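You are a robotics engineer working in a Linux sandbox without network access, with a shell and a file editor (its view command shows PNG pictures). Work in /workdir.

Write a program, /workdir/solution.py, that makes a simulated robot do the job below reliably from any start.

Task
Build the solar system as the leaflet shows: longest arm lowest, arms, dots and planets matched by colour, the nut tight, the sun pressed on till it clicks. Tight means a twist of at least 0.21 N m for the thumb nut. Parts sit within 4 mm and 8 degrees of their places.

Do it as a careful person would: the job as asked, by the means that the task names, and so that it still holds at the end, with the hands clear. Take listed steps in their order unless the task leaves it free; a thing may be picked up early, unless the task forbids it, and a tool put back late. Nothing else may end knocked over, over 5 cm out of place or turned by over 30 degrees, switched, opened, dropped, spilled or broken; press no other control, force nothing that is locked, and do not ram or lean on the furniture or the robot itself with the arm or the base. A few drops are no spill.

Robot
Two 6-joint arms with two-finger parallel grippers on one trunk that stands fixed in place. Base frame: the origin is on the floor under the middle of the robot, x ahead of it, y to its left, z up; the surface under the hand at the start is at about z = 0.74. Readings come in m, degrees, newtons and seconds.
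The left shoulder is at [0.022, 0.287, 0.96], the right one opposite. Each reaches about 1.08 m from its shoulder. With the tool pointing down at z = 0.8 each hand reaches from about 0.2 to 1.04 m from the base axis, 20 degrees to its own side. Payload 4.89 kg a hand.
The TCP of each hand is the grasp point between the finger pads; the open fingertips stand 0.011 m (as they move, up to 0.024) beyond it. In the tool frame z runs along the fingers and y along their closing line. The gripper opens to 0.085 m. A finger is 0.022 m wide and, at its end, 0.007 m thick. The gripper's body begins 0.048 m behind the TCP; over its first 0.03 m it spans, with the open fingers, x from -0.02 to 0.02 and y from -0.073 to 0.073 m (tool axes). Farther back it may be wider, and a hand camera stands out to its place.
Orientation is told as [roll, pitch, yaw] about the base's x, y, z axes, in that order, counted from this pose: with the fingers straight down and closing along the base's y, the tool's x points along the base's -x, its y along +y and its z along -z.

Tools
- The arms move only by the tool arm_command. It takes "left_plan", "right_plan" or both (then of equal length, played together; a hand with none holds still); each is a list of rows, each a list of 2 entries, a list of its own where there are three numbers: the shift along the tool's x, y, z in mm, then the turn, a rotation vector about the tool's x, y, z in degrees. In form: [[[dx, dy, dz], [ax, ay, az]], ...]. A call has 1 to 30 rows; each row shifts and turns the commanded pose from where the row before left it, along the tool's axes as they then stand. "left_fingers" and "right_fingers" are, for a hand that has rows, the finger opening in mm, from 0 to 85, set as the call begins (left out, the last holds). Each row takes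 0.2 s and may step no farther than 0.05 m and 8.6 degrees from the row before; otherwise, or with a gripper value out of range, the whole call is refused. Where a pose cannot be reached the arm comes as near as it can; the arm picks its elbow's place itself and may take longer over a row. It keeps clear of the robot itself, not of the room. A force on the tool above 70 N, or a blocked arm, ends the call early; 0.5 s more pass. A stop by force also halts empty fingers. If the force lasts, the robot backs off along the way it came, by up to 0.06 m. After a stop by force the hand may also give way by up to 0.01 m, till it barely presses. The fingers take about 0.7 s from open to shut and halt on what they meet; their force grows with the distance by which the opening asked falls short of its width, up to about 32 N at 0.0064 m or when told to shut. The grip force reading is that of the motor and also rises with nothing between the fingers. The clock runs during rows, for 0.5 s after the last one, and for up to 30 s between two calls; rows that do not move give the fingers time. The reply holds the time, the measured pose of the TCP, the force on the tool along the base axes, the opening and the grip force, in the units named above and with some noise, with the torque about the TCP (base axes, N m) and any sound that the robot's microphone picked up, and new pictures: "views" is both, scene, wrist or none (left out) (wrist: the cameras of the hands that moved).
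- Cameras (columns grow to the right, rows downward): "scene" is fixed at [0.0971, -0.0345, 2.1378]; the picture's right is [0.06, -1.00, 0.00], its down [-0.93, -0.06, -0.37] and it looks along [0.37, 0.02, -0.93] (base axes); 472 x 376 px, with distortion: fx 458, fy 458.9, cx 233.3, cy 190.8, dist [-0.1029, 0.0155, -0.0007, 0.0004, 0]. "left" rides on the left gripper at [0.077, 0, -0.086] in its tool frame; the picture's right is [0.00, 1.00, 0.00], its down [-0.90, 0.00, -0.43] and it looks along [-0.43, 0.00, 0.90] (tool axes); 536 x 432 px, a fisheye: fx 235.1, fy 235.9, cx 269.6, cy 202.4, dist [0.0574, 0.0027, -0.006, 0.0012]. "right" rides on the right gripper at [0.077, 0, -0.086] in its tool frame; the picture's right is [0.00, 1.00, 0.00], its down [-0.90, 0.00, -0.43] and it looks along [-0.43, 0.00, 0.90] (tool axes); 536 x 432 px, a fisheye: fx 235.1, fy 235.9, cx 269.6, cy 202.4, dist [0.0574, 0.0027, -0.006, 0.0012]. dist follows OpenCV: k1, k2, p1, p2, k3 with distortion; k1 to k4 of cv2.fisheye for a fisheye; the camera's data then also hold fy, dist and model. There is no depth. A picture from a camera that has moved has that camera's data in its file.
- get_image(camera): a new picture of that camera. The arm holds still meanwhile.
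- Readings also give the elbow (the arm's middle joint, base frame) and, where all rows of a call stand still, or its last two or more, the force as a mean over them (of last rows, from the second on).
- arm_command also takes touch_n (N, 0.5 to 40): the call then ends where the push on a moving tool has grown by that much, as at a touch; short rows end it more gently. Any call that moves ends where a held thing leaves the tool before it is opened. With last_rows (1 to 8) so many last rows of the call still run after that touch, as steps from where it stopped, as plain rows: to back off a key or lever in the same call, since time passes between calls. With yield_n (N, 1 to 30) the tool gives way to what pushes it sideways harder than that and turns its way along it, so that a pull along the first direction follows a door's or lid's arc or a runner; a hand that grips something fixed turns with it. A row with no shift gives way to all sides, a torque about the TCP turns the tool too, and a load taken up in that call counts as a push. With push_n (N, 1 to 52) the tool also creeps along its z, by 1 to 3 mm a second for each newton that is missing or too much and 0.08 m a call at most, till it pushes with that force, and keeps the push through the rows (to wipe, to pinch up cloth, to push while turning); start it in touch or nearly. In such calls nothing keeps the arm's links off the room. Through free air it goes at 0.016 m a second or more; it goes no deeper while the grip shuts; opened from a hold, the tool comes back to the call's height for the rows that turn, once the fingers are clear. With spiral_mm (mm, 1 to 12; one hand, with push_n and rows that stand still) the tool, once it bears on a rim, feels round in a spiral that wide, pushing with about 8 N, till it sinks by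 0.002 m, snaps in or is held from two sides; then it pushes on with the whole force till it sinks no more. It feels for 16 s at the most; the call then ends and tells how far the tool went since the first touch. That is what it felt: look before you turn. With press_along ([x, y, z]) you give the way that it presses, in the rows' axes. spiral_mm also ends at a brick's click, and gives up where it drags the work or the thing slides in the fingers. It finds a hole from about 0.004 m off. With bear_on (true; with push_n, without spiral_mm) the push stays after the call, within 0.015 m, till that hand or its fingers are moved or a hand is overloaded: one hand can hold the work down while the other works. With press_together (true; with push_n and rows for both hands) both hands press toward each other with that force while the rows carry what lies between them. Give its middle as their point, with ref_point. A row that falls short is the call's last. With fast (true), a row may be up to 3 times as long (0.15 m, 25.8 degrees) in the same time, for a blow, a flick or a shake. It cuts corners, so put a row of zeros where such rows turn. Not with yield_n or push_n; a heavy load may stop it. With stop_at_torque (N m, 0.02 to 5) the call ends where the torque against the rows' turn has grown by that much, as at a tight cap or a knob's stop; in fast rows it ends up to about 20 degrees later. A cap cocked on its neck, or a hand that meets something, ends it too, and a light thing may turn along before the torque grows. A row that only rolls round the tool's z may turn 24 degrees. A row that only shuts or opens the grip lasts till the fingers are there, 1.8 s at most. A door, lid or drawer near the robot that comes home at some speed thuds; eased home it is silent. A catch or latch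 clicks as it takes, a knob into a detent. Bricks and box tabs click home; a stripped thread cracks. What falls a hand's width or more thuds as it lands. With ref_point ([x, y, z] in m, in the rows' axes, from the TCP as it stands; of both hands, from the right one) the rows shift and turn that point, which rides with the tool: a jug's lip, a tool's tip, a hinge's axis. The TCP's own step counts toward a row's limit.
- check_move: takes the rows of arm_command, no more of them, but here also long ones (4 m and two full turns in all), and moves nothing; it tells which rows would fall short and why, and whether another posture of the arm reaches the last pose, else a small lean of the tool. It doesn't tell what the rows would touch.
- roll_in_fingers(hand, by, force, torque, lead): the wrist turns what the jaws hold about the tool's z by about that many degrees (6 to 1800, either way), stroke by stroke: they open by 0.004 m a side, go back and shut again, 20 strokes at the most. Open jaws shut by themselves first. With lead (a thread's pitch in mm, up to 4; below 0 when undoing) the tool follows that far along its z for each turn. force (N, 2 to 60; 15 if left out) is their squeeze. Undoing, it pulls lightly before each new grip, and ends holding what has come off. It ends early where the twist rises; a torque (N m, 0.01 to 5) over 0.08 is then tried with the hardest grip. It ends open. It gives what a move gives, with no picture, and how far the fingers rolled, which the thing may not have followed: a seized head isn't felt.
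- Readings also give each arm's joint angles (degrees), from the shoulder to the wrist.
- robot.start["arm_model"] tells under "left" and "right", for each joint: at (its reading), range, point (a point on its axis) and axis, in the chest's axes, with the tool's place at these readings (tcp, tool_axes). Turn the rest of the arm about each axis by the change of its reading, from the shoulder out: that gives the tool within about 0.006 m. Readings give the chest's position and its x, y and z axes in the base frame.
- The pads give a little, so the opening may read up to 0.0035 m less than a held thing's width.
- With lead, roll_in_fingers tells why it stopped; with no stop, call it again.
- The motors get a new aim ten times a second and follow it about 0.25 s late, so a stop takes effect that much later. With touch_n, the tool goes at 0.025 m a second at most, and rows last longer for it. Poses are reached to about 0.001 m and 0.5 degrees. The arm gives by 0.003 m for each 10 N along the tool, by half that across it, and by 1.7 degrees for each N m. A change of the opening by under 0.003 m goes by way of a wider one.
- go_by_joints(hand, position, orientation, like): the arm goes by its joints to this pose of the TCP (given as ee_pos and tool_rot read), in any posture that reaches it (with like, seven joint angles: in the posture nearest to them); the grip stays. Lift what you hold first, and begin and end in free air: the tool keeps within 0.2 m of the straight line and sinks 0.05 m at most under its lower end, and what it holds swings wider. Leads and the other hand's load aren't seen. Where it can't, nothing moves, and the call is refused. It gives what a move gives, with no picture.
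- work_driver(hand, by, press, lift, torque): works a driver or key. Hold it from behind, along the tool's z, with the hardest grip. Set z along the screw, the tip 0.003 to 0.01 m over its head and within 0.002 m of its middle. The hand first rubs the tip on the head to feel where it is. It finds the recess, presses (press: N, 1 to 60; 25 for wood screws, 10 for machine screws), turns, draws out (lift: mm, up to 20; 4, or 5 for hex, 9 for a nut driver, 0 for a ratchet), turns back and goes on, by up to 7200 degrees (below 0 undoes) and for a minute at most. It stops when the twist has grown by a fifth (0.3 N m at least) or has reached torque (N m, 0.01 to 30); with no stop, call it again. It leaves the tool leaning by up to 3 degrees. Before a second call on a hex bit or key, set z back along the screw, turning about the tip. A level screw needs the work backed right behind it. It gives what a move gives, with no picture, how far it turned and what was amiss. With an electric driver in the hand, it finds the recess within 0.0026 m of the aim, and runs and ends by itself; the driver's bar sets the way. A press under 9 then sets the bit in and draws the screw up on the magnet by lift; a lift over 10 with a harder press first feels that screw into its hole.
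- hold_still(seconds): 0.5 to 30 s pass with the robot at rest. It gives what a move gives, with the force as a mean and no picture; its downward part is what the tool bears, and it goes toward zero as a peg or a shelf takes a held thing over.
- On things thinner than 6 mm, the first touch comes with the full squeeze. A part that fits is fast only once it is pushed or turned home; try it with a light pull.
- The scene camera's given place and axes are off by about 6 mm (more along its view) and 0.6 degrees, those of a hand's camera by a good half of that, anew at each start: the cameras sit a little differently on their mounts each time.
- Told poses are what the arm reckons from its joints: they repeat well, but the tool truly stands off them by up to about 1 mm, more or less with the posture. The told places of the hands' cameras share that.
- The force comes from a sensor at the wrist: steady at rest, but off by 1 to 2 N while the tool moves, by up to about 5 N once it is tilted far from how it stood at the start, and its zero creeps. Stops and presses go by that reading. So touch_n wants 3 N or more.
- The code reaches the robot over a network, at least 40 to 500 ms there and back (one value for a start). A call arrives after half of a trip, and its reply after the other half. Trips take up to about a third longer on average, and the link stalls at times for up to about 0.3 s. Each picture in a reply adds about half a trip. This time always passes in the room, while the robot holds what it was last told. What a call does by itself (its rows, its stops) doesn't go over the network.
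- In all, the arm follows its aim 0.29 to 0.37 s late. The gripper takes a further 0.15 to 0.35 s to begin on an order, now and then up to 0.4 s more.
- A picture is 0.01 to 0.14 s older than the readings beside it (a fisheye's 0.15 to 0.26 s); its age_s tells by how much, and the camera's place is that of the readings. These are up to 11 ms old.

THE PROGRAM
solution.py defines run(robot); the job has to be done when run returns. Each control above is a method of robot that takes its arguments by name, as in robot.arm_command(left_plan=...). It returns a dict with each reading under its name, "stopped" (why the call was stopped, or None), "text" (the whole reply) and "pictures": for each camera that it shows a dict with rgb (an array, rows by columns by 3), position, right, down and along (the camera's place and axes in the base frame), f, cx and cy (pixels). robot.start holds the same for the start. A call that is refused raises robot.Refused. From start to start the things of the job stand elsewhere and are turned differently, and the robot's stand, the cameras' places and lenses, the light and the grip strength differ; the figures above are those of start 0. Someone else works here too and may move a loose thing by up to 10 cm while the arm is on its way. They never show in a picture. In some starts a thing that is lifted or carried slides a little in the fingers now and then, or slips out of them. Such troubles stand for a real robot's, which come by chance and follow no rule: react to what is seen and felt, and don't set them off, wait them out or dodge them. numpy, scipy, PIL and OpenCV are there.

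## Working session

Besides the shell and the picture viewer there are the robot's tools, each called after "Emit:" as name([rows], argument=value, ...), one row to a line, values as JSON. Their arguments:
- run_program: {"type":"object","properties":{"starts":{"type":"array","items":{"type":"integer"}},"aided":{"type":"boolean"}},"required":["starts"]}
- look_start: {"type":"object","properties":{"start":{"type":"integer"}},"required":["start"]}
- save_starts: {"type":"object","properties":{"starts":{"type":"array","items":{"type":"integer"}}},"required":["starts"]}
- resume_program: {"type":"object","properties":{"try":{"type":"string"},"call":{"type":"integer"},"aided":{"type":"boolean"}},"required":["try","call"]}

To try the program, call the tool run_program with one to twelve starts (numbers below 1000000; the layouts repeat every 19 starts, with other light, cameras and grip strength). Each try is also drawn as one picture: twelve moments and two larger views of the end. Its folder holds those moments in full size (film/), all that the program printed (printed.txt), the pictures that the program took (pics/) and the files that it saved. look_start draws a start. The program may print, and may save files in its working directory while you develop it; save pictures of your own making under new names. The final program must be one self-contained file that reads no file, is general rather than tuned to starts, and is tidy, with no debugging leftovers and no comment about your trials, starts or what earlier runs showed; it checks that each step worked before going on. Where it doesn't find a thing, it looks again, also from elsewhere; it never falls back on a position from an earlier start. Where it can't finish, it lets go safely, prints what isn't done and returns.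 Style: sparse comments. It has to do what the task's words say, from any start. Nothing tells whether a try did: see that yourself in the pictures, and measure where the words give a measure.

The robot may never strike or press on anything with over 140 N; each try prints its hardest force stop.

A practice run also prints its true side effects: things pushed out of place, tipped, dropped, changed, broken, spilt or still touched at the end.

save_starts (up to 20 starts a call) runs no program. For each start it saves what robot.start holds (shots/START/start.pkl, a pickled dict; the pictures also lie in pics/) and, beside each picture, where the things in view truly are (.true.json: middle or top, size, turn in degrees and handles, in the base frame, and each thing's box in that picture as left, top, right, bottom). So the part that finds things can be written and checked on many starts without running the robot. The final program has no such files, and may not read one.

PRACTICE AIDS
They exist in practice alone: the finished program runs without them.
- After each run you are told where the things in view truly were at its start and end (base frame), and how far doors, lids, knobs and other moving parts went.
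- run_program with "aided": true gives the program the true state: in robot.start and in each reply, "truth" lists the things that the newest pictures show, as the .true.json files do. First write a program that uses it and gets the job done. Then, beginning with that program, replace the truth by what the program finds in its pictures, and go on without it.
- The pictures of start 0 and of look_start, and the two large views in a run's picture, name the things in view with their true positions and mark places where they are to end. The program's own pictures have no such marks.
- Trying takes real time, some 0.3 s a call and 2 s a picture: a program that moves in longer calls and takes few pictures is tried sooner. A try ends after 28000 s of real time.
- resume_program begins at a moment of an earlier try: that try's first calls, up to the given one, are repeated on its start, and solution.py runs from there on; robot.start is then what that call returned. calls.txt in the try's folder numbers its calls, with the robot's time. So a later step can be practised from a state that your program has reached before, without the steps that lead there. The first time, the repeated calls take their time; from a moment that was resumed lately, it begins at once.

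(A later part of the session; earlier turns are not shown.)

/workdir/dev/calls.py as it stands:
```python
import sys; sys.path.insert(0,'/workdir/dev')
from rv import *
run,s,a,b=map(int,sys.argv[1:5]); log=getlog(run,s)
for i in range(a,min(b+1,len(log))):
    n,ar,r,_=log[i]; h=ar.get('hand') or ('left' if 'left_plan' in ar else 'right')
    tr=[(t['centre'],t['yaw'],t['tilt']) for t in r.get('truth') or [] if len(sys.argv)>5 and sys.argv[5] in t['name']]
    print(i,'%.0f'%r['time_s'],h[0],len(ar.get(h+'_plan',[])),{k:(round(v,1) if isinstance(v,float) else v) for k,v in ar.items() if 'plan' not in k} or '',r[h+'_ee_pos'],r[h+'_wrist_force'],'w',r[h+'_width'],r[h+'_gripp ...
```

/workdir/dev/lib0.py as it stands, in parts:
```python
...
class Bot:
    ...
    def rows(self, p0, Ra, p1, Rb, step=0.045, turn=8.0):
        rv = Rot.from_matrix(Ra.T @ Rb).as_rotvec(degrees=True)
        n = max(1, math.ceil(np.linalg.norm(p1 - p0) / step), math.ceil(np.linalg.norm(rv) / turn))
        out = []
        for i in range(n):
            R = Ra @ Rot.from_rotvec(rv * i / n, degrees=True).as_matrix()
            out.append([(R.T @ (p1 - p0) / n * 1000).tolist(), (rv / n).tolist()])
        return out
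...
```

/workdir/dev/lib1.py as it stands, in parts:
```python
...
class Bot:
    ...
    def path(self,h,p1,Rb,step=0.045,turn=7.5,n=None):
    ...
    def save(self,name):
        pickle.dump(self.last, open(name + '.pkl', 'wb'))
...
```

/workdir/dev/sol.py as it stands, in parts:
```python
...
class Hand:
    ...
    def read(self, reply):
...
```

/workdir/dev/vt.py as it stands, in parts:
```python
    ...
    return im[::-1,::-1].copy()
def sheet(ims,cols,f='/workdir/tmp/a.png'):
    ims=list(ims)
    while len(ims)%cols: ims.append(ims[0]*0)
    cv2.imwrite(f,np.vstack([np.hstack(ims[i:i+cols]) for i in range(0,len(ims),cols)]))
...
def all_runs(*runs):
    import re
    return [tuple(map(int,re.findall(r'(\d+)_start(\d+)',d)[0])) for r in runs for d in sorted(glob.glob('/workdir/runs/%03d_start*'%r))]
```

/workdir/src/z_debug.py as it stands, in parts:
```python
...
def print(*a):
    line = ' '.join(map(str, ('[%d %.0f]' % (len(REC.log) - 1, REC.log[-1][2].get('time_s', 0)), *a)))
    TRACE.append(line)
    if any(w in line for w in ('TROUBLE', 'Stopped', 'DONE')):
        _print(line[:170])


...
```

Emit:
run_program(starts=[152,153,154,155,156,157])

```text
start 152: the program ran to its end; ended at 1592 s after 544 calls; force stops 0; side effects: none; picture: runs/017_start152/film.png
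truly, at the start (base frame, m): solar system base middle [0.715, 0.05, 0.818], turned -90.0 degrees; purple planet arm middle [0.704, 0.406, 0.806], turned 75.0 degrees; model neptune middle [0.674, -0.083, 0.755], turned -90.0 degrees; teal planet arm middle [0.551, 0.179, 0.8], turned -101.0 degrees; model uranus middle [0.526, 0.035, 0.755], turned -154.0 degrees; yellow planet arm middle [0.866, 0.326, 0.794], turned -24.0 degrees; model saturn middle [0.775, -0.171, 0.768], turned -72.0 degrees; planet ring middle [0.691, -0.361, 0.757], turned -54.0 degrees; orange planet arm middle [0.555, 0.361, 0.788], turned 101.0 degrees; model jupiter middle [0.798, -0.074, 0.761], turned 98.0 degrees; red planet arm middle [0.75, 0.2, 0.782], turned -141.0 degrees; model mars middle [0.704, -0.149, 0.75], turned -49.0 degrees; blue planet arm middle [0.552, -0.264, 0.776], turned -77.0 degrees; model earth middle [0.672, -0.459, 0.752], turned 130.0 degrees; white planet arm middle [0.643, -0.277, 0.77], turned 173.0 degrees; model venus middle [0.497, -0.354, 0.752], turned -34.0 degrees
truly, at the end (base frame, m): solar system base middle [0.715, 0.05, 0.818], turned -90.0 degrees; purple planet arm middle [0.715, -0.031, 0.828], turned -90.0 degrees; model neptune middle [0.715, -0.122, 0.9], turned -104.0 degrees; teal planet arm middle [0.766, 0.102, 0.834], turned 45.0 degrees; model uranus middle [0.824, 0.159, 0.9], turned 71.0 degrees; yellow planet arm middle [0.652, 0.05, 0.84], turned 180.0 degrees; model saturn middle [0.58, 0.05, 0.903], turned -47.0 degrees; planet ring middle [0.58, 0.05, 0.902], turned -67.0 degrees; orange planet arm middle [0.753, 0.012, 0.846], turned -45.0 degrees; model jupiter middle [0.798, -0.033, 0.906], turned 84.0 degrees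; red planet arm middle [0.715, 0.096, 0.852], turned 90.0 degrees; model mars middle [0.715, 0.15, 0.894], turned -34.0 degrees; blue planet arm middle [0.688, 0.024, 0.858], turned -136.0 degrees; model earth middle [0.655, -0.008, 0.896], turned 145.0 degrees; white planet arm middle [0.744, 0.05, 0.863], turned 0.0 degrees; model venus middle [0.783, 0.05, 0.896], turned -18.0 degrees
[352 1125] TROUBLE mercury is not in sight
[460 1378] TROUBLE saturn does not find its seat
[543 1585] DONE

start 153: the program ran to its end; ended at 1326 s after 455 calls; force stops 0; side effects: none; picture: runs/017_start153/film.png
truly, at the start (base frame, m): solar system base middle [0.505, -0.004, 0.818], turned 92.0 degrees; purple planet arm middle [0.525, 0.312, 0.806], turned 93.0 degrees; model neptune middle [0.644, -0.308, 0.765], turned -155.0 degrees; teal planet arm middle [0.394, 0.239, 0.8], turned 104.0 degrees; model uranus middle [0.69, -0.498, 0.755], turned 54.0 degrees; yellow planet arm middle [0.719, 0.226, 0.794], turned -102.0 degrees; model saturn middle [0.473, -0.423, 0.758], turned 92.0 degrees; planet ring middle [0.477, -0.36, 0.757], turned -55.0 degrees; orange planet arm middle [0.47, 0.298, 0.788], turned 92.0 degrees; model jupiter middle [0.557, -0.142, 0.761], turned 161.0 degrees; red planet arm middle [0.633, 0.33, 0.782], turned 92.0 degrees; model mars middle [0.699, -0.176, 0.75], turned -131.0 degrees; blue planet arm middle [0.377, -0.275, 0.776], turned -78.0 degrees; model earth middle [0.763, -0.061, 0.752], turned -44.0 degrees; white planet arm middle [0.462, -0.246, 0.77], turned -77.0 degrees; model venus middle [0.757, -0.448, 0.752], turned 134.0 degrees
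truly, at the end (base frame, m): solar system base middle [0.505, -0.004, 0.818], turned 91.0 degrees; purple planet arm middle [0.503, 0.077, 0.828], turned 91.0 degrees; model neptune middle [0.502, 0.168, 0.9], turned -126.0 degrees; teal planet arm middle [0.454, -0.056, 0.834], turned -134.0 degrees; model uranus middle [0.397, -0.114, 0.9], turned 84.0 degrees; yellow planet arm middle [0.568, -0.002, 0.84], turned 1.0 degrees; model saturn middle [0.64, -0.001, 0.903], turned 147.0 degrees; planet ring middle [0.64, -0.001, 0.902], turned -102.0 degrees; orange planet arm middle [0.465, 0.034, 0.846], turned 136.0 degrees; model jupiter middle [0.419, 0.078, 0.906], turned 146.0 degrees; red planet arm middle [0.506, -0.049, 0.852], turned -89.0 degrees; model mars middle [0.507, -0.103, 0.894], turned -146.0 degrees; blue planet arm middle [0.53, 0.023, 0.858], turned 46.0 degrees; model earth middle [0.562, 0.056, 0.896], turned -59.0 degrees; white planet arm middle [0.475, -0.004, 0.863], turned -179.0 degrees; model venus middle [0.437, -0.005, 0.896], turned 164.0 degrees
[454 1320] DONE

start 154: the program ran to its end; ended at 1631 s after 546 calls; force stops 0; side effects: none; picture: runs/017_start154/film.png
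truly, at the start (base frame, m): solar system base middle [0.697, 0.028, 0.818], turned 113.0 degrees; purple planet arm middle [0.669, 0.316, 0.806], turned 95.0 degrees; model neptune middle [0.728, -0.126, 0.755], turned -56.0 degrees; teal planet arm middle [0.531, 0.247, 0.8], turned 69.0 degrees; model uranus middle [0.914, -0.147, 0.755], turned -31.0 degrees; yellow planet arm middle [0.833, 0.224, 0.794], turned -51.0 degrees; model saturn middle [0.824, -0.141, 0.758], turned -8.0 degrees; planet ring middle [0.651, -0.43, 0.757], turned -107.0 degrees; orange planet arm middle [0.615, 0.3, 0.788], turned 90.0 degrees; model jupiter middle [0.906, 0.031, 0.761], turned -137.0 degrees; red planet arm middle [0.73, 0.287, 0.782], turned 83.0 degrees; model mars middle [0.86, -0.2, 0.75], turned 151.0 degrees; blue planet arm middle [0.551, -0.164, 0.776], turned -91.0 degrees; model earth middle [0.602, -0.143, 0.752], turned 157.0 degrees; white planet arm middle [0.66, -0.144, 0.77], turned -89.0 degrees; model venus middle [0.826, -0.502, 0.752], turned -140.0 degrees
truly, at the end (base frame, m): solar system base middle [0.782, -0.007, 0.818], turned 111.0 degrees; purple planet arm middle [0.753, 0.068, 0.828], turned 111.0 degrees; model neptune middle [0.72, 0.152, 0.9], turned 19.0 degrees; teal planet arm middle [0.754, -0.074, 0.834], turned -113.0 degrees; model uranus middle [0.721, -0.148, 0.9], turned 14.0 degrees; yellow planet arm middle [0.841, 0.016, 0.84], turned 22.0 degrees; model saturn middle [0.909, 0.043, 0.903], turned -22.0 degrees; planet ring middle [0.909, 0.043, 0.902], turned 164.0 degrees; orange planet arm middle [0.733, 0.014, 0.846], turned 156.0 degrees; model jupiter middle [0.674, 0.039, 0.906], turned 58.0 degrees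; red planet arm middle [0.799, -0.049, 0.852], turned -68.0 degrees; model mars middle [0.819, -0.1, 0.894], turned 151.0 degrees; blue planet arm middle [0.798, 0.027, 0.858], turned 66.0 degrees; model earth middle [0.817, 0.069, 0.896], turned -158.0 degrees; white planet arm middle [0.755, -0.018, 0.863], turned -159.0 degrees; model venus middle [0.719, -0.032, 0.896], turned -81.0 degrees
[545 1625] DONE

start 155: the program ran to its end; ended at 1667 s after 579 calls; force stops 0; side effects: none; picture: runs/017_start155/film.png
truly, at the start (base frame, m): solar system base middle [0.61, 0.001, 0.818], turned -141.0 degrees; purple planet arm middle [0.694, 0.273, 0.806], turned 94.0 degrees; model neptune middle [0.894, -0.071, 0.755], turned 47.0 degrees; teal planet arm middle [0.562, 0.264, 0.8], turned 86.0 degrees; model uranus middle [0.815, -0.554, 0.755], turned 31.0 degrees; yellow planet arm middle [0.846, 0.047, 0.794], turned 49.0 degrees; model saturn middle [0.768, -0.153, 0.758], turned -4.0 degrees; planet ring middle [0.747, -0.504, 0.757], turned -108.0 degrees; orange planet arm middle [0.629, 0.227, 0.788], turned -97.0 degrees; model jupiter middle [0.632, -0.55, 0.761], turned -30.0 degrees; red planet arm middle [0.85, 0.206, 0.782], turned 63.0 degrees; model mars middle [0.798, -0.18, 0.75], turned 141.0 degrees; blue planet arm middle [0.553, -0.314, 0.776], turned 71.0 degrees; model earth middle [0.564, -0.535, 0.752], turned -70.0 degrees; white planet arm middle [0.615, -0.299, 0.77], turned -90.0 degrees; model venus middle [0.69, -0.402, 0.752], turned 54.0 degrees
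truly, at the end (base frame, m): solar system base middle [0.691, -0.02, 0.818], turned -140.0 degrees; purple planet arm middle [0.628, -0.072, 0.828], turned -140.0 degrees; model neptune middle [0.559, -0.13, 0.9], turned 106.0 degrees; teal planet arm middle [0.763, -0.026, 0.834], turned -4.0 degrees; model uranus middle [0.844, -0.032, 0.9], turned -90.0 degrees; yellow planet arm middle [0.65, 0.028, 0.84], turned 130.0 degrees; model saturn middle [0.603, 0.083, 0.903], turned 59.0 degrees; planet ring middle [0.603, 0.083, 0.902], turned -44.0 degrees; orange planet arm middle [0.686, -0.074, 0.846], turned -95.0 degrees; model jupiter middle [0.681, -0.137, 0.906], turned -15.0 degrees; red planet arm middle [0.725, 0.009, 0.852], turned 40.0 degrees; model mars middle [0.766, 0.044, 0.894], turned 18.0 degrees; blue planet arm middle [0.654, -0.017, 0.858], turned 175.0 degrees; model earth middle [0.607, -0.013, 0.896], turned -25.0 degrees; white planet arm middle [0.709, -0.042, 0.863], turned -50.0 degrees; model venus middle [0.734, -0.072, 0.896], turned 84.0 degrees
[578 1661] DONE

start 156: the program ran to its end; ended at 1296 s after 459 calls; force stops 0; side effects: none; picture: runs/017_start156/film.png
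truly, at the start (base frame, m): solar system base middle [0.801, 0.129, 0.818], turned 156.0 degrees; purple planet arm middle [0.726, 0.405, 0.806], turned 83.0 degrees; model neptune middle [0.778, -0.151, 0.755], turned -94.0 degrees; teal planet arm middle [0.618, 0.157, 0.8], turned -68.0 degrees; model uranus middle [0.908, -0.054, 0.755], turned 27.0 degrees; yellow planet arm middle [0.887, 0.393, 0.794], turned 105.0 degrees; model saturn middle [0.865, -0.125, 0.758], turned 7.0 degrees; planet ring middle [0.724, -0.338, 0.757], turned -107.0 degrees; orange planet arm middle [0.633, 0.368, 0.788], turned 57.0 degrees; model jupiter middle [0.922, -0.196, 0.761], turned 38.0 degrees; red planet arm middle [0.791, 0.375, 0.782], turned 84.0 degrees; model mars middle [0.963, -0.098, 0.75], turned -125.0 degrees; blue planet arm middle [0.587, -0.181, 0.776], turned 141.0 degrees; model earth middle [0.929, -0.386, 0.752], turned 174.0 degrees; white planet arm middle [0.718, -0.152, 0.77], turned -83.0 degrees; model venus middle [0.727, -0.41, 0.752], turned -130.0 degrees
truly, at the end (base frame, m): solar system base middle [0.801, 0.129, 0.818], turned 156.0 degrees; purple planet arm middle [0.726, 0.163, 0.828], turned 156.0 degrees; model neptune middle [0.644, 0.2, 0.9], turned -49.0 degrees; teal planet arm middle [0.827, 0.062, 0.834], turned -69.0 degrees; model uranus middle [0.856, -0.014, 0.9], turned 43.0 degrees; yellow planet arm middle [0.826, 0.188, 0.84], turned 67.0 degrees; model saturn middle [0.855, 0.254, 0.903], turned -40.0 degrees; planet ring middle [0.855, 0.254, 0.902], turned -153.0 degrees; orange planet arm middle [0.75, 0.11, 0.846], turned -159.0 degrees; model jupiter middle [0.691, 0.087, 0.906], turned 143.0 degrees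; red planet arm middle [0.842, 0.111, 0.852], turned -24.0 degrees; model mars middle [0.892, 0.09, 0.894], turned -94.0 degrees; blue planet arm middle [0.787, 0.165, 0.858], turned 111.0 degrees; model earth middle [0.771, 0.208, 0.896], turned -81.0 degrees; white planet arm middle [0.788, 0.103, 0.863], turned -114.0 degrees; model venus middle [0.772, 0.068, 0.896], turned -175.0 degrees
[458 1290] DONE

start 157: the program ran to its end; ended at 1756 s after 682 calls; force stops 0; side effects: none; picture: runs/017_start157/film.png
truly, at the start (base frame, m): solar system base middle [0.651, 0.182, 0.818], turned -50.0 degrees; purple planet arm middle [0.676, 0.45, 0.806], turned 83.0 degrees; model neptune middle [0.848, -0.021, 0.755], turned -46.0 degrees; teal planet arm middle [0.517, 0.419, 0.8], turned 94.0 degrees; model uranus middle [0.69, -0.232, 0.755], turned 63.0 degrees; yellow planet arm middle [0.871, 0.288, 0.794], turned 49.0 degrees; model saturn middle [0.764, -0.105, 0.758], turned 21.0 degrees; planet ring middle [0.678, -0.309, 0.757], turned -85.0 degrees; orange planet arm middle [0.593, 0.402, 0.788], turned 104.0 degrees; model jupiter middle [0.761, -0.046, 0.761], turned -34.0 degrees; red planet arm middle [0.746, 0.436, 0.782], turned 99.0 degrees; model mars middle [0.568, -0.35, 0.75], turned 142.0 degrees; blue planet arm middle [0.559, -0.158, 0.776], turned 96.0 degrees; model earth middle [0.879, -0.184, 0.752], turned 30.0 degrees; white planet arm middle [0.66, -0.097, 0.77], turned 34.0 degrees; model venus middle [0.804, -0.194, 0.762], turned -163.0 degrees
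truly, at the end (base frame, m): solar system base middle [0.651, 0.182, 0.818], turned -50.0 degrees; purple planet arm middle [0.704, 0.12, 0.828], turned -50.0 degrees; model neptune middle [0.762, 0.051, 0.9], turned -31.0 degrees; teal planet arm middle [0.657, 0.254, 0.834], turned 85.0 degrees; model uranus middle [0.664, 0.335, 0.9], turned -72.0 degrees; yellow planet arm middle [0.604, 0.141, 0.84], turned -139.0 degrees; model saturn middle [0.549, 0.093, 0.903], turned -123.0 degrees; planet ring middle [0.549, 0.094, 0.902], turned -56.0 degrees; orange planet arm middle [0.706, 0.178, 0.846], turned -4.0 degrees; model jupiter middle [0.769, 0.173, 0.906], turned -2.0 degrees; red planet arm middle [0.622, 0.217, 0.852], turned 131.0 degrees; model mars middle [0.586, 0.258, 0.894], turned 178.0 degrees; blue planet arm middle [0.649, 0.145, 0.858], turned -95.0 degrees; model earth middle [0.645, 0.099, 0.896], turned 168.0 degrees; white planet arm middle [0.674, 0.201, 0.863], turned 40.0 degrees; model venus middle [0.704, 0.225, 0.896], turned -12.0 degrees
[177 437] TROUBLE blue arm slipped out of the fingers
[295 705] TROUBLE nut slipped out of the fingers
[345 815] TROUBLE nut slipped out of the fingers
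[390 918] TROUBLE nut slipped out of the fingers
[681 1751] DONE
```

```bash
cd /workdir; ls runs/017_start152/film | tail -5; grep -v "^\[[0-9 ]*\]  " runs/017_start152/trace.txt | cut -c1-130 | sed -n 1,70p
```

```text
07_716s.png
08_966s.png
09_1130s.png
10_1401s.png
11_1592s.png
[40 83] right 13 misfit 0.20 [0.41 4.82 7.11]
[55 122] left 13 misfit 0.13 [ 1.07 -1.15 -2.54]
[58 163] hole from above [ 0.54 -0.12  0.83] -0.08
[60 169] gone [('neptune', np.float64(0.37), np.float64(0.079))]
[60 169] hole from above [-0.93 -0.04  0.36] -0.07
[60 169] pick mercury right aside cost 1.3 tilt -0 share 0.78 
[67 185] aside mercury [ 0.62 -0.18  0.77] cost 1.5 tilt 0
[76 214] pick purple arm left mount cost 2.7 tilt 45 share 0.85 
[87 240] mount purple arm cost 1.7 tilt 45
[98 279] pick teal arm left mount cost 1.8 tilt 45 share 0.86 
[103 289] edge teal arm 110 of 110 rise 0
[110 307] mount teal arm cost 1.1 tilt 45
[121 345] pick yellow arm left mount cost 2.9 tilt 45 share 0.88 
[132 370] mount yellow arm cost 1.2 tilt 45
[141 403] hole from above [-0.52 -0.43  0.74] 0.01
[143 408] hole from above [ 0.26 -0.03  0.97] 0.02
[143 408] pick jupiter right aside cost 1.0 tilt -0 share 1.00 
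[151 427] aside jupiter [0.58 0.18 0.77] cost 1.5 tilt 0
[160 454] pick orange arm left mount cost 1.6 tilt 35 share 0.80 
[165 464] edge orange arm 105 of 105 rise 0
[172 481] mount orange arm cost 1.1 tilt 35
[182 516] pick red arm left mount cost 2.4 tilt 35 share 0.82 
[192 538] mount red arm cost 1.3 tilt 35
[203 572] pick blue arm right mount cost 2.2 tilt 35 share 0.91 
[208 583] edge blue arm 101 of 101 rise 80
[214 594] mount blue arm cost 1.1 tilt 35
[224 626] pick white arm right mount cost 1.6 tilt 25 share 0.92 
[235 651] mount white arm cost 1.1 tilt 25
[245 680] pick grey arm right mount cost 1.3 tilt -0 share 0.79 
[250 691] edge grey arm 90 of 90 rise 0
[256 703] mount grey arm cost 0.9 tilt 0
[265 732] pick nut right mount cost 1.6 tilt -0 share 0.88 
[275 754] mount nut cost 0.9 tilt -0
[297 994] hole from above [-0.18 -0.03  0.98] -0.05
[299 1002] hole from above [-0.33 -0.7   0.64] -0.06
[299 1002] pick mars right mount cost 2.5 tilt 50 share 0.95 
[309 1022] mount mars cost 1.4 tilt 50
[315 1038] hole from above [-0.25  0.11  0.96] -0.07
[317 1044] hole from above [-0.25 -0.    0.97] -0.04
[317 1044] pick earth right mount cost 1.0 tilt -0 share 0.84 
[327 1064] mount earth cost 0.6 tilt -0
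[333 1080] hole from above [-0.55 -0.08  0.83] 0.0
[335 1086] hole from above [-0.62 -0.13  0.77] 0.01
[335 1086] pick venus right mount cost 1.4 tilt -0 share 1.00 
[340 1097] edge venus 160 of 160 rise 0
[346 1110] mount venus cost 1.2 tilt -0
[352 1125] moved mercury 0.42346508299972613 (np.float64(0.0), 0.0)
[352 1125] TROUBLE mercury is not in sight
[389 1202] hole from above [-0.1  -0.32  0.94] -0.1
[391 1209] hole from above [-0.4  -0.82  0.41] -0.08
[391 1209] pick mercury right mount cost 1.3 tilt -0 share 0.84 
[396 1220] edge mercury 43 of 43 rise 0
[402 1230] mount mercury cost 0.9 tilt -0
[408 1245] hole from above [0.02 0.04 1.  ] 0.02
[410 1252] hole from above [-0.56 -0.39  0.73] -0.01
[410 1252] pick neptune right mount cost 2.1 tilt -20 share 0.98 
[415 1263] edge neptune NONE of 39
[420 1272] mount neptune cost 0.9 tilt -20
[427 1291] hole from above [0.02 0.03 1.  ] 0.03
[429 1297] hole from above [-0.06  0.05  1.  ] 0.06
[429 1297] pick uranus left mount cost 1.4 tilt 20 share 1.00 
[434 1309] edge uranus NONE of 131
[440 1324] mount uranus cost 0.9 tilt 20
[447 1344] hole from above [-0.06 -0.25  0.97] 0.0
[449 1354] hole from above [-0.57 -0.5   0.65] 0.02
[449 1354] pick saturn right mount cost 2.9 tilt 20 share 0.84 
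[459 1376] mount saturn cost 0.9 tilt 21
[460 1378] TROUBLE saturn does not find its seat
[471 1407] mount saturn cost 0.6 tilt 21
[478 1426] hole from above [0.16 0.06 0.99] 0.01
```

View /workdir/runs/017_start152/film.png

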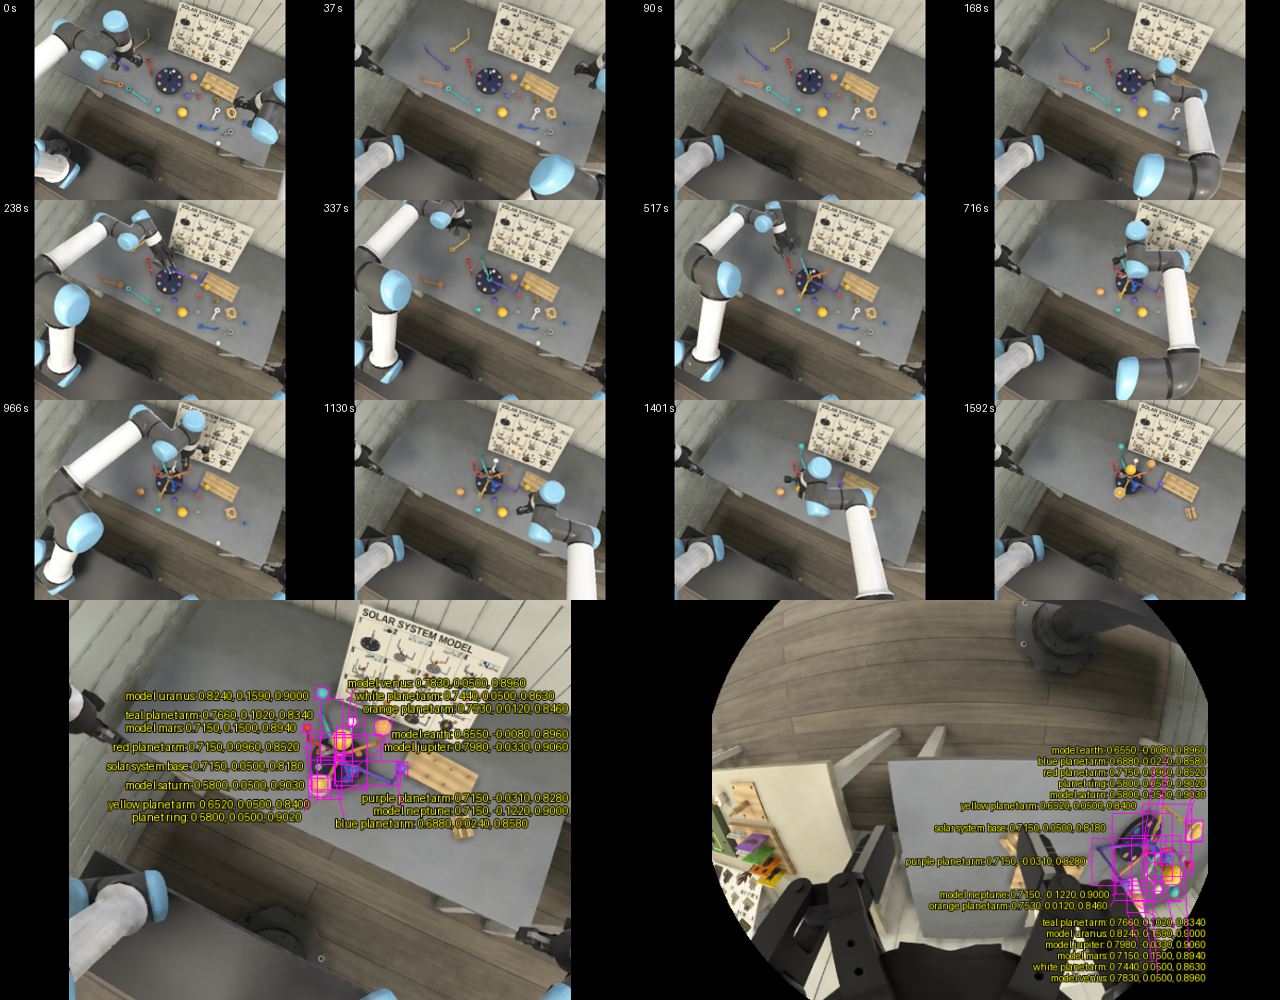

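```bash
cd /workdir && grep "nut\|blue arm" runs/017_start157/trace.txt | cut -c1-150 | head -40; python3 dev/calls.py 17 157 290 296;  python3 dev/calls.py 17 157 340 345; python3 dev/calls.py 17 157 385 390
cat > dev/verify.py <<'E'
"""verify.py run : nut/sun readings per start, and the last close pictures -> tmp/a.png"""
import sys,re; sys.path.insert(0,'/workdir/dev')
from PIL import Image
import glob,os,pickle,numpy as np
run=int(sys.argv[1]); rows=[]
for d in sorted(glob.glob('/workdir/runs/%03d_start*'%run)):
    pics=sorted(glob.glob(d+'/pics/*.png'),key=lambda p:int(os.path.basename(p).split('_')[0]))[-4:]
    rows.append([np.array(Image.open(p).convert('RGB').crop((120,62,420,342)).rotate(180)) for p in (pics[0],pics[2])])
    if os.path.exists(d+'/trace.txt'):
        L=open(d+'/trace.txt').read().split('\n')
        print(os.path.basename(d),[l[l.index(']')+2:][:150] for l in L if ' roll ' in l][-1:],[l[l.index(']')+2:][:70] for l in L if ' push ' in l][-1:])
t=[p for r in rows for p in r]; t+=[0*t[0]]*(-len(t)%4)
Image.fromarray(np.vstack([np.hstack(t[i:i+4]) for i in range(0,len(t),4)])).save('/workdir/tmp/a.png')
E
python3 dev/verify.py 17; head -5 runs/017_start157/calls.txt; grep roll runs/017_start157/calls.txt | tail -2
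```

```text
[171 425] pick blue arm left mount cost 2.2 tilt 35 share 0.84 
[176 434]  hold blue arm 0.77/0.76 [ 0.34 -0.16  0.26] [ 0.35  0.   -0.5 ] 
[176 434] edge blue arm NONE of 115
[177 437] TROUBLE blue arm slipped out of the fingers
[205 484] on model? blue arm 0.16 [ -2.31  14.01 -82.1 ]
[209 504] pick blue arm right aside cost 4.6 tilt 30 share 0.88 
[214 514]  hold blue arm 0.98/0.97 [-0.82  0.52  1.11] [-0.82 -0.   -0.47] 
[214 514] edge blue arm 109 of 109 rise 40
[217 523]  hold blue arm 0.99/0.99 [ 0.08  0.36 -0.3 ] [0.17 0.   0.1 ] 
[217 523] aside blue arm [ 0.62 -0.03  0.78] cost 4.8 tilt 0
[226 549] pick blue arm left mount cost 2.3 tilt 35 share 0.89 
[231 559]  hold blue arm 0.98/0.99 [-0.23 -0.28 -0.17] [ 0.01 -0.   -0.02] 
[231 559] edge blue arm 33 of 33 rise 40
[234 566]  hold blue arm 0.91/0.91 [-0.11 -0.26 -0.08] [-0.13  0.    0.19] 
[236 568]  hold blue arm 0.91/0.92 [ 0.01 -0.3   0.01] [ 0.1  -0.   -0.14] 
[237 569] mount blue arm cost 1.0 tilt 35
[243 585]  seated blue arm 0.85 [ 0.   -0.37  0.17] [0.08 0.01 0.83]
[288 691] pick nut left mount cost 1.1 tilt -1 share 0.83 
[293 700]  hold nut 0.89/0.92 [-0.63 -0.26 -0.44] [0. 0. 0.] 
[293 700] edge nut 127 of 127 rise 0
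[295 705] TROUBLE nut slipped out of the fingers
[320 747] on model? nut 0.1 [ 5.09  1.82 45.1 ]
[324 764] pick nut right aside cost 5.2 tilt 35 share 0.85 
[329 775]  hold nut 0.92/0.91 [-0.03 -0.12 -0.02] [0. 0. 0.] 
[331 782]  hold nut 0.73/0.85 [ 0.36 -0.03  0.27] [0. 0. 0.] 
[331 782] aside nut [ 0.59 -0.12  0.77] cost 7.8 tilt 95
[339 803] pick nut right aside cost 1.4 tilt 30 share 0.65 
[344 814]  hold nut 0.58/0.76 [0.64 0.22 0.47] [0. 0. 0.] [ 1.33 -0.01 -0.91] [0. 0. 0.] SLID
[344 814] edge nut 64 of 64 rise 0
[345 815] TROUBLE nut slipped out of the fingers
[374 868] on model? nut 0.15 [-10.48  -5.22  23.28]
[381 894] pick nut right aside cost 4.8 tilt 38 share 0.85 
[386 905]  hold nut 0.95/0.94 [-0.07  0.22 -0.05] [0. 0. 0.] 
[389 914]  hold nut 0.98/0.99 [-0.08  0.27 -0.06] [0. 0. 0.] 
[389 914] aside nut [ 0.58 -0.15  0.77] cost 7.8 tilt 95
[390 918] TROUBLE nut slipped out of the fingers
[419 967] on model? nut 0.14 [-9.16  6.36 21.76]
[425 988] pick nut right aside cost 4.4 tilt 64 share 0.85 
[430 998]  hold nut 0.94/0.96 [-0.42  0.23 -0.31] [0. 0. 0.] 
[430 998] edge nut 51 of 51 rise 0
290 696 l 15 {'touch_n': 5} [0.5443, -0.066, 0.7731] [0.1, 0.2, 0.0] w 0.0421 0.2  
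291 698 l 2 {'left_fingers': 0.0} [0.5444, -0.066, 0.7734] [0.1, -0.1, 0.3] w 0.0297 41.6  
292 700 l 5  [0.5442, -0.0659, 0.8278] [0.3, -0.1, -1.5] w 0.0297 41.5  
293 700 l 1 {'views': 'wrist'} [0.5442, -0.0659, 0.8277] [-0.1, -0.1, -1.4] w 0.0297 41.5  
294 702 l 6  [0.6716, -0.0652, 0.8284] [-0.5, -0.3, -0.9] w 0.0297 41.6  
295 705 l 13  [0.6623, 0.054, 0.9906] [-0.4, 0.2, -0.2] w 0.0 33.9 stopped in row 9 (left hand): the held t thud
296 708 l 12 {'left_fingers': 85.0} [0.5011, 0.4186, 1.0297] [0.1, -0.3, -0.4] w 0.0851 0.2  
340 805 r 3 {'right_fingers': 42.0} [0.6161, -0.1045, 0.8203] [0.2, 0.2, -0.5] w 0.0423 0.0  
341 809 r 16 {'touch_n': 5} [0.6163, -0.1057, 0.7742] [0.2, 0.6, -0.2] w 0.0423 0.1  
342 811 r 2 {'right_fingers': 0.0} [0.6162, -0.1056, 0.7743] [0.4, 0.7, -0.4] w 0.0299 41.8  
343 813 r 5  [0.6163, -0.1056, 0.8294] [0.0, 0.5, -1.7] w 0.0299 41.8  
344 814 r 1 {'views': 'wrist'} [0.6164, -0.1056, 0.8293] [0.4, 0.5, -1.7] w 0.0299 41.5  
345 815 r 5  [0.6802, -0.106, 0.8294] [0.0, 0.5, -1.0] w 0.0 30.3  
385 904 r 5  [0.7124, -0.0858, 0.8218] [-0.8, 1.8, -0.2] w 0.0297 41.9  
386 905 r 1 {'views': 'wrist'} [0.7123, -0.0858, 0.8219] [-0.9, 1.7, -0.5] w 0.0297 42.0  
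387 912 r 30  [0.5775, -0.1454, 0.8593] [-0.8, 2.1, 0.6] w 0.0292 41.4  
388 913 r 2  [0.5776, -0.1456, 0.8556] [-1.1, 2.2, 0.6] w 0.0292 41.8  
389 914 r 1 {'views': 'wrist'} [0.5776, -0.1456, 0.8556] [-1.3, 2.1, 0.2] w 0.0292 42.0  
390 918 r 15 {'touch_n': 4} [0.5779, -0.1459, 0.7817] [-1.1, 2.0, 1.5] w 0.0 17.8  
017_start152 [' roll 204.0 the twist at the wrist rose to the torque asked for  [-0.29  1.66  1.56]'] [' push [-0.31 -0.4  -0.44] [-1.05  2.39  8.11] snap ']
017_start153 [' roll 520.0 the twist at the wrist rose to the torque asked for  [-0.61 -0.12  0.72]'] [' push [-0.33  0.39 -1.41] [ 3.81 -2.12  7.04] snap ']
017_start154 [' roll 199.0 the twist at the wrist rose to the torque asked for  [0.3  0.58 0.59]'] [' push [ 0.56  0.6  -1.  ] [-3.41 -3.37  5.94] snap ']
017_start155 [' roll 181.0 the twist at the wrist rose to the torque asked for  [-0.29 -0.06  2.41]'] [' push [ 0.72  0.38 -0.43] [-0.59 -7.93  6.16] snap ']
017_start156 [' roll 253.0 the twist at the wrist rose to the torque asked for  [-0.2   0.52 -0.16]'] [' push [ 0.48 -0.01 -0.45] [1.39 0.59 8.1 ] snap ']
017_start157 [' roll 202.0 the twist at the wrist rose to the torque asked for thud [-0.18  0.61  1.26]'] [' push [-0.55  0.03 -0.59] [4.64 6.47 6.22] snap ']
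1 2.9 s arm_command
2 5.2 s arm_command
3 6.1 s arm_command
4 8.3 s arm_command
5 9.2 s arm_command
465 1218.8 s roll_in_fingers
466 1254.2 s roll_in_fingers
```

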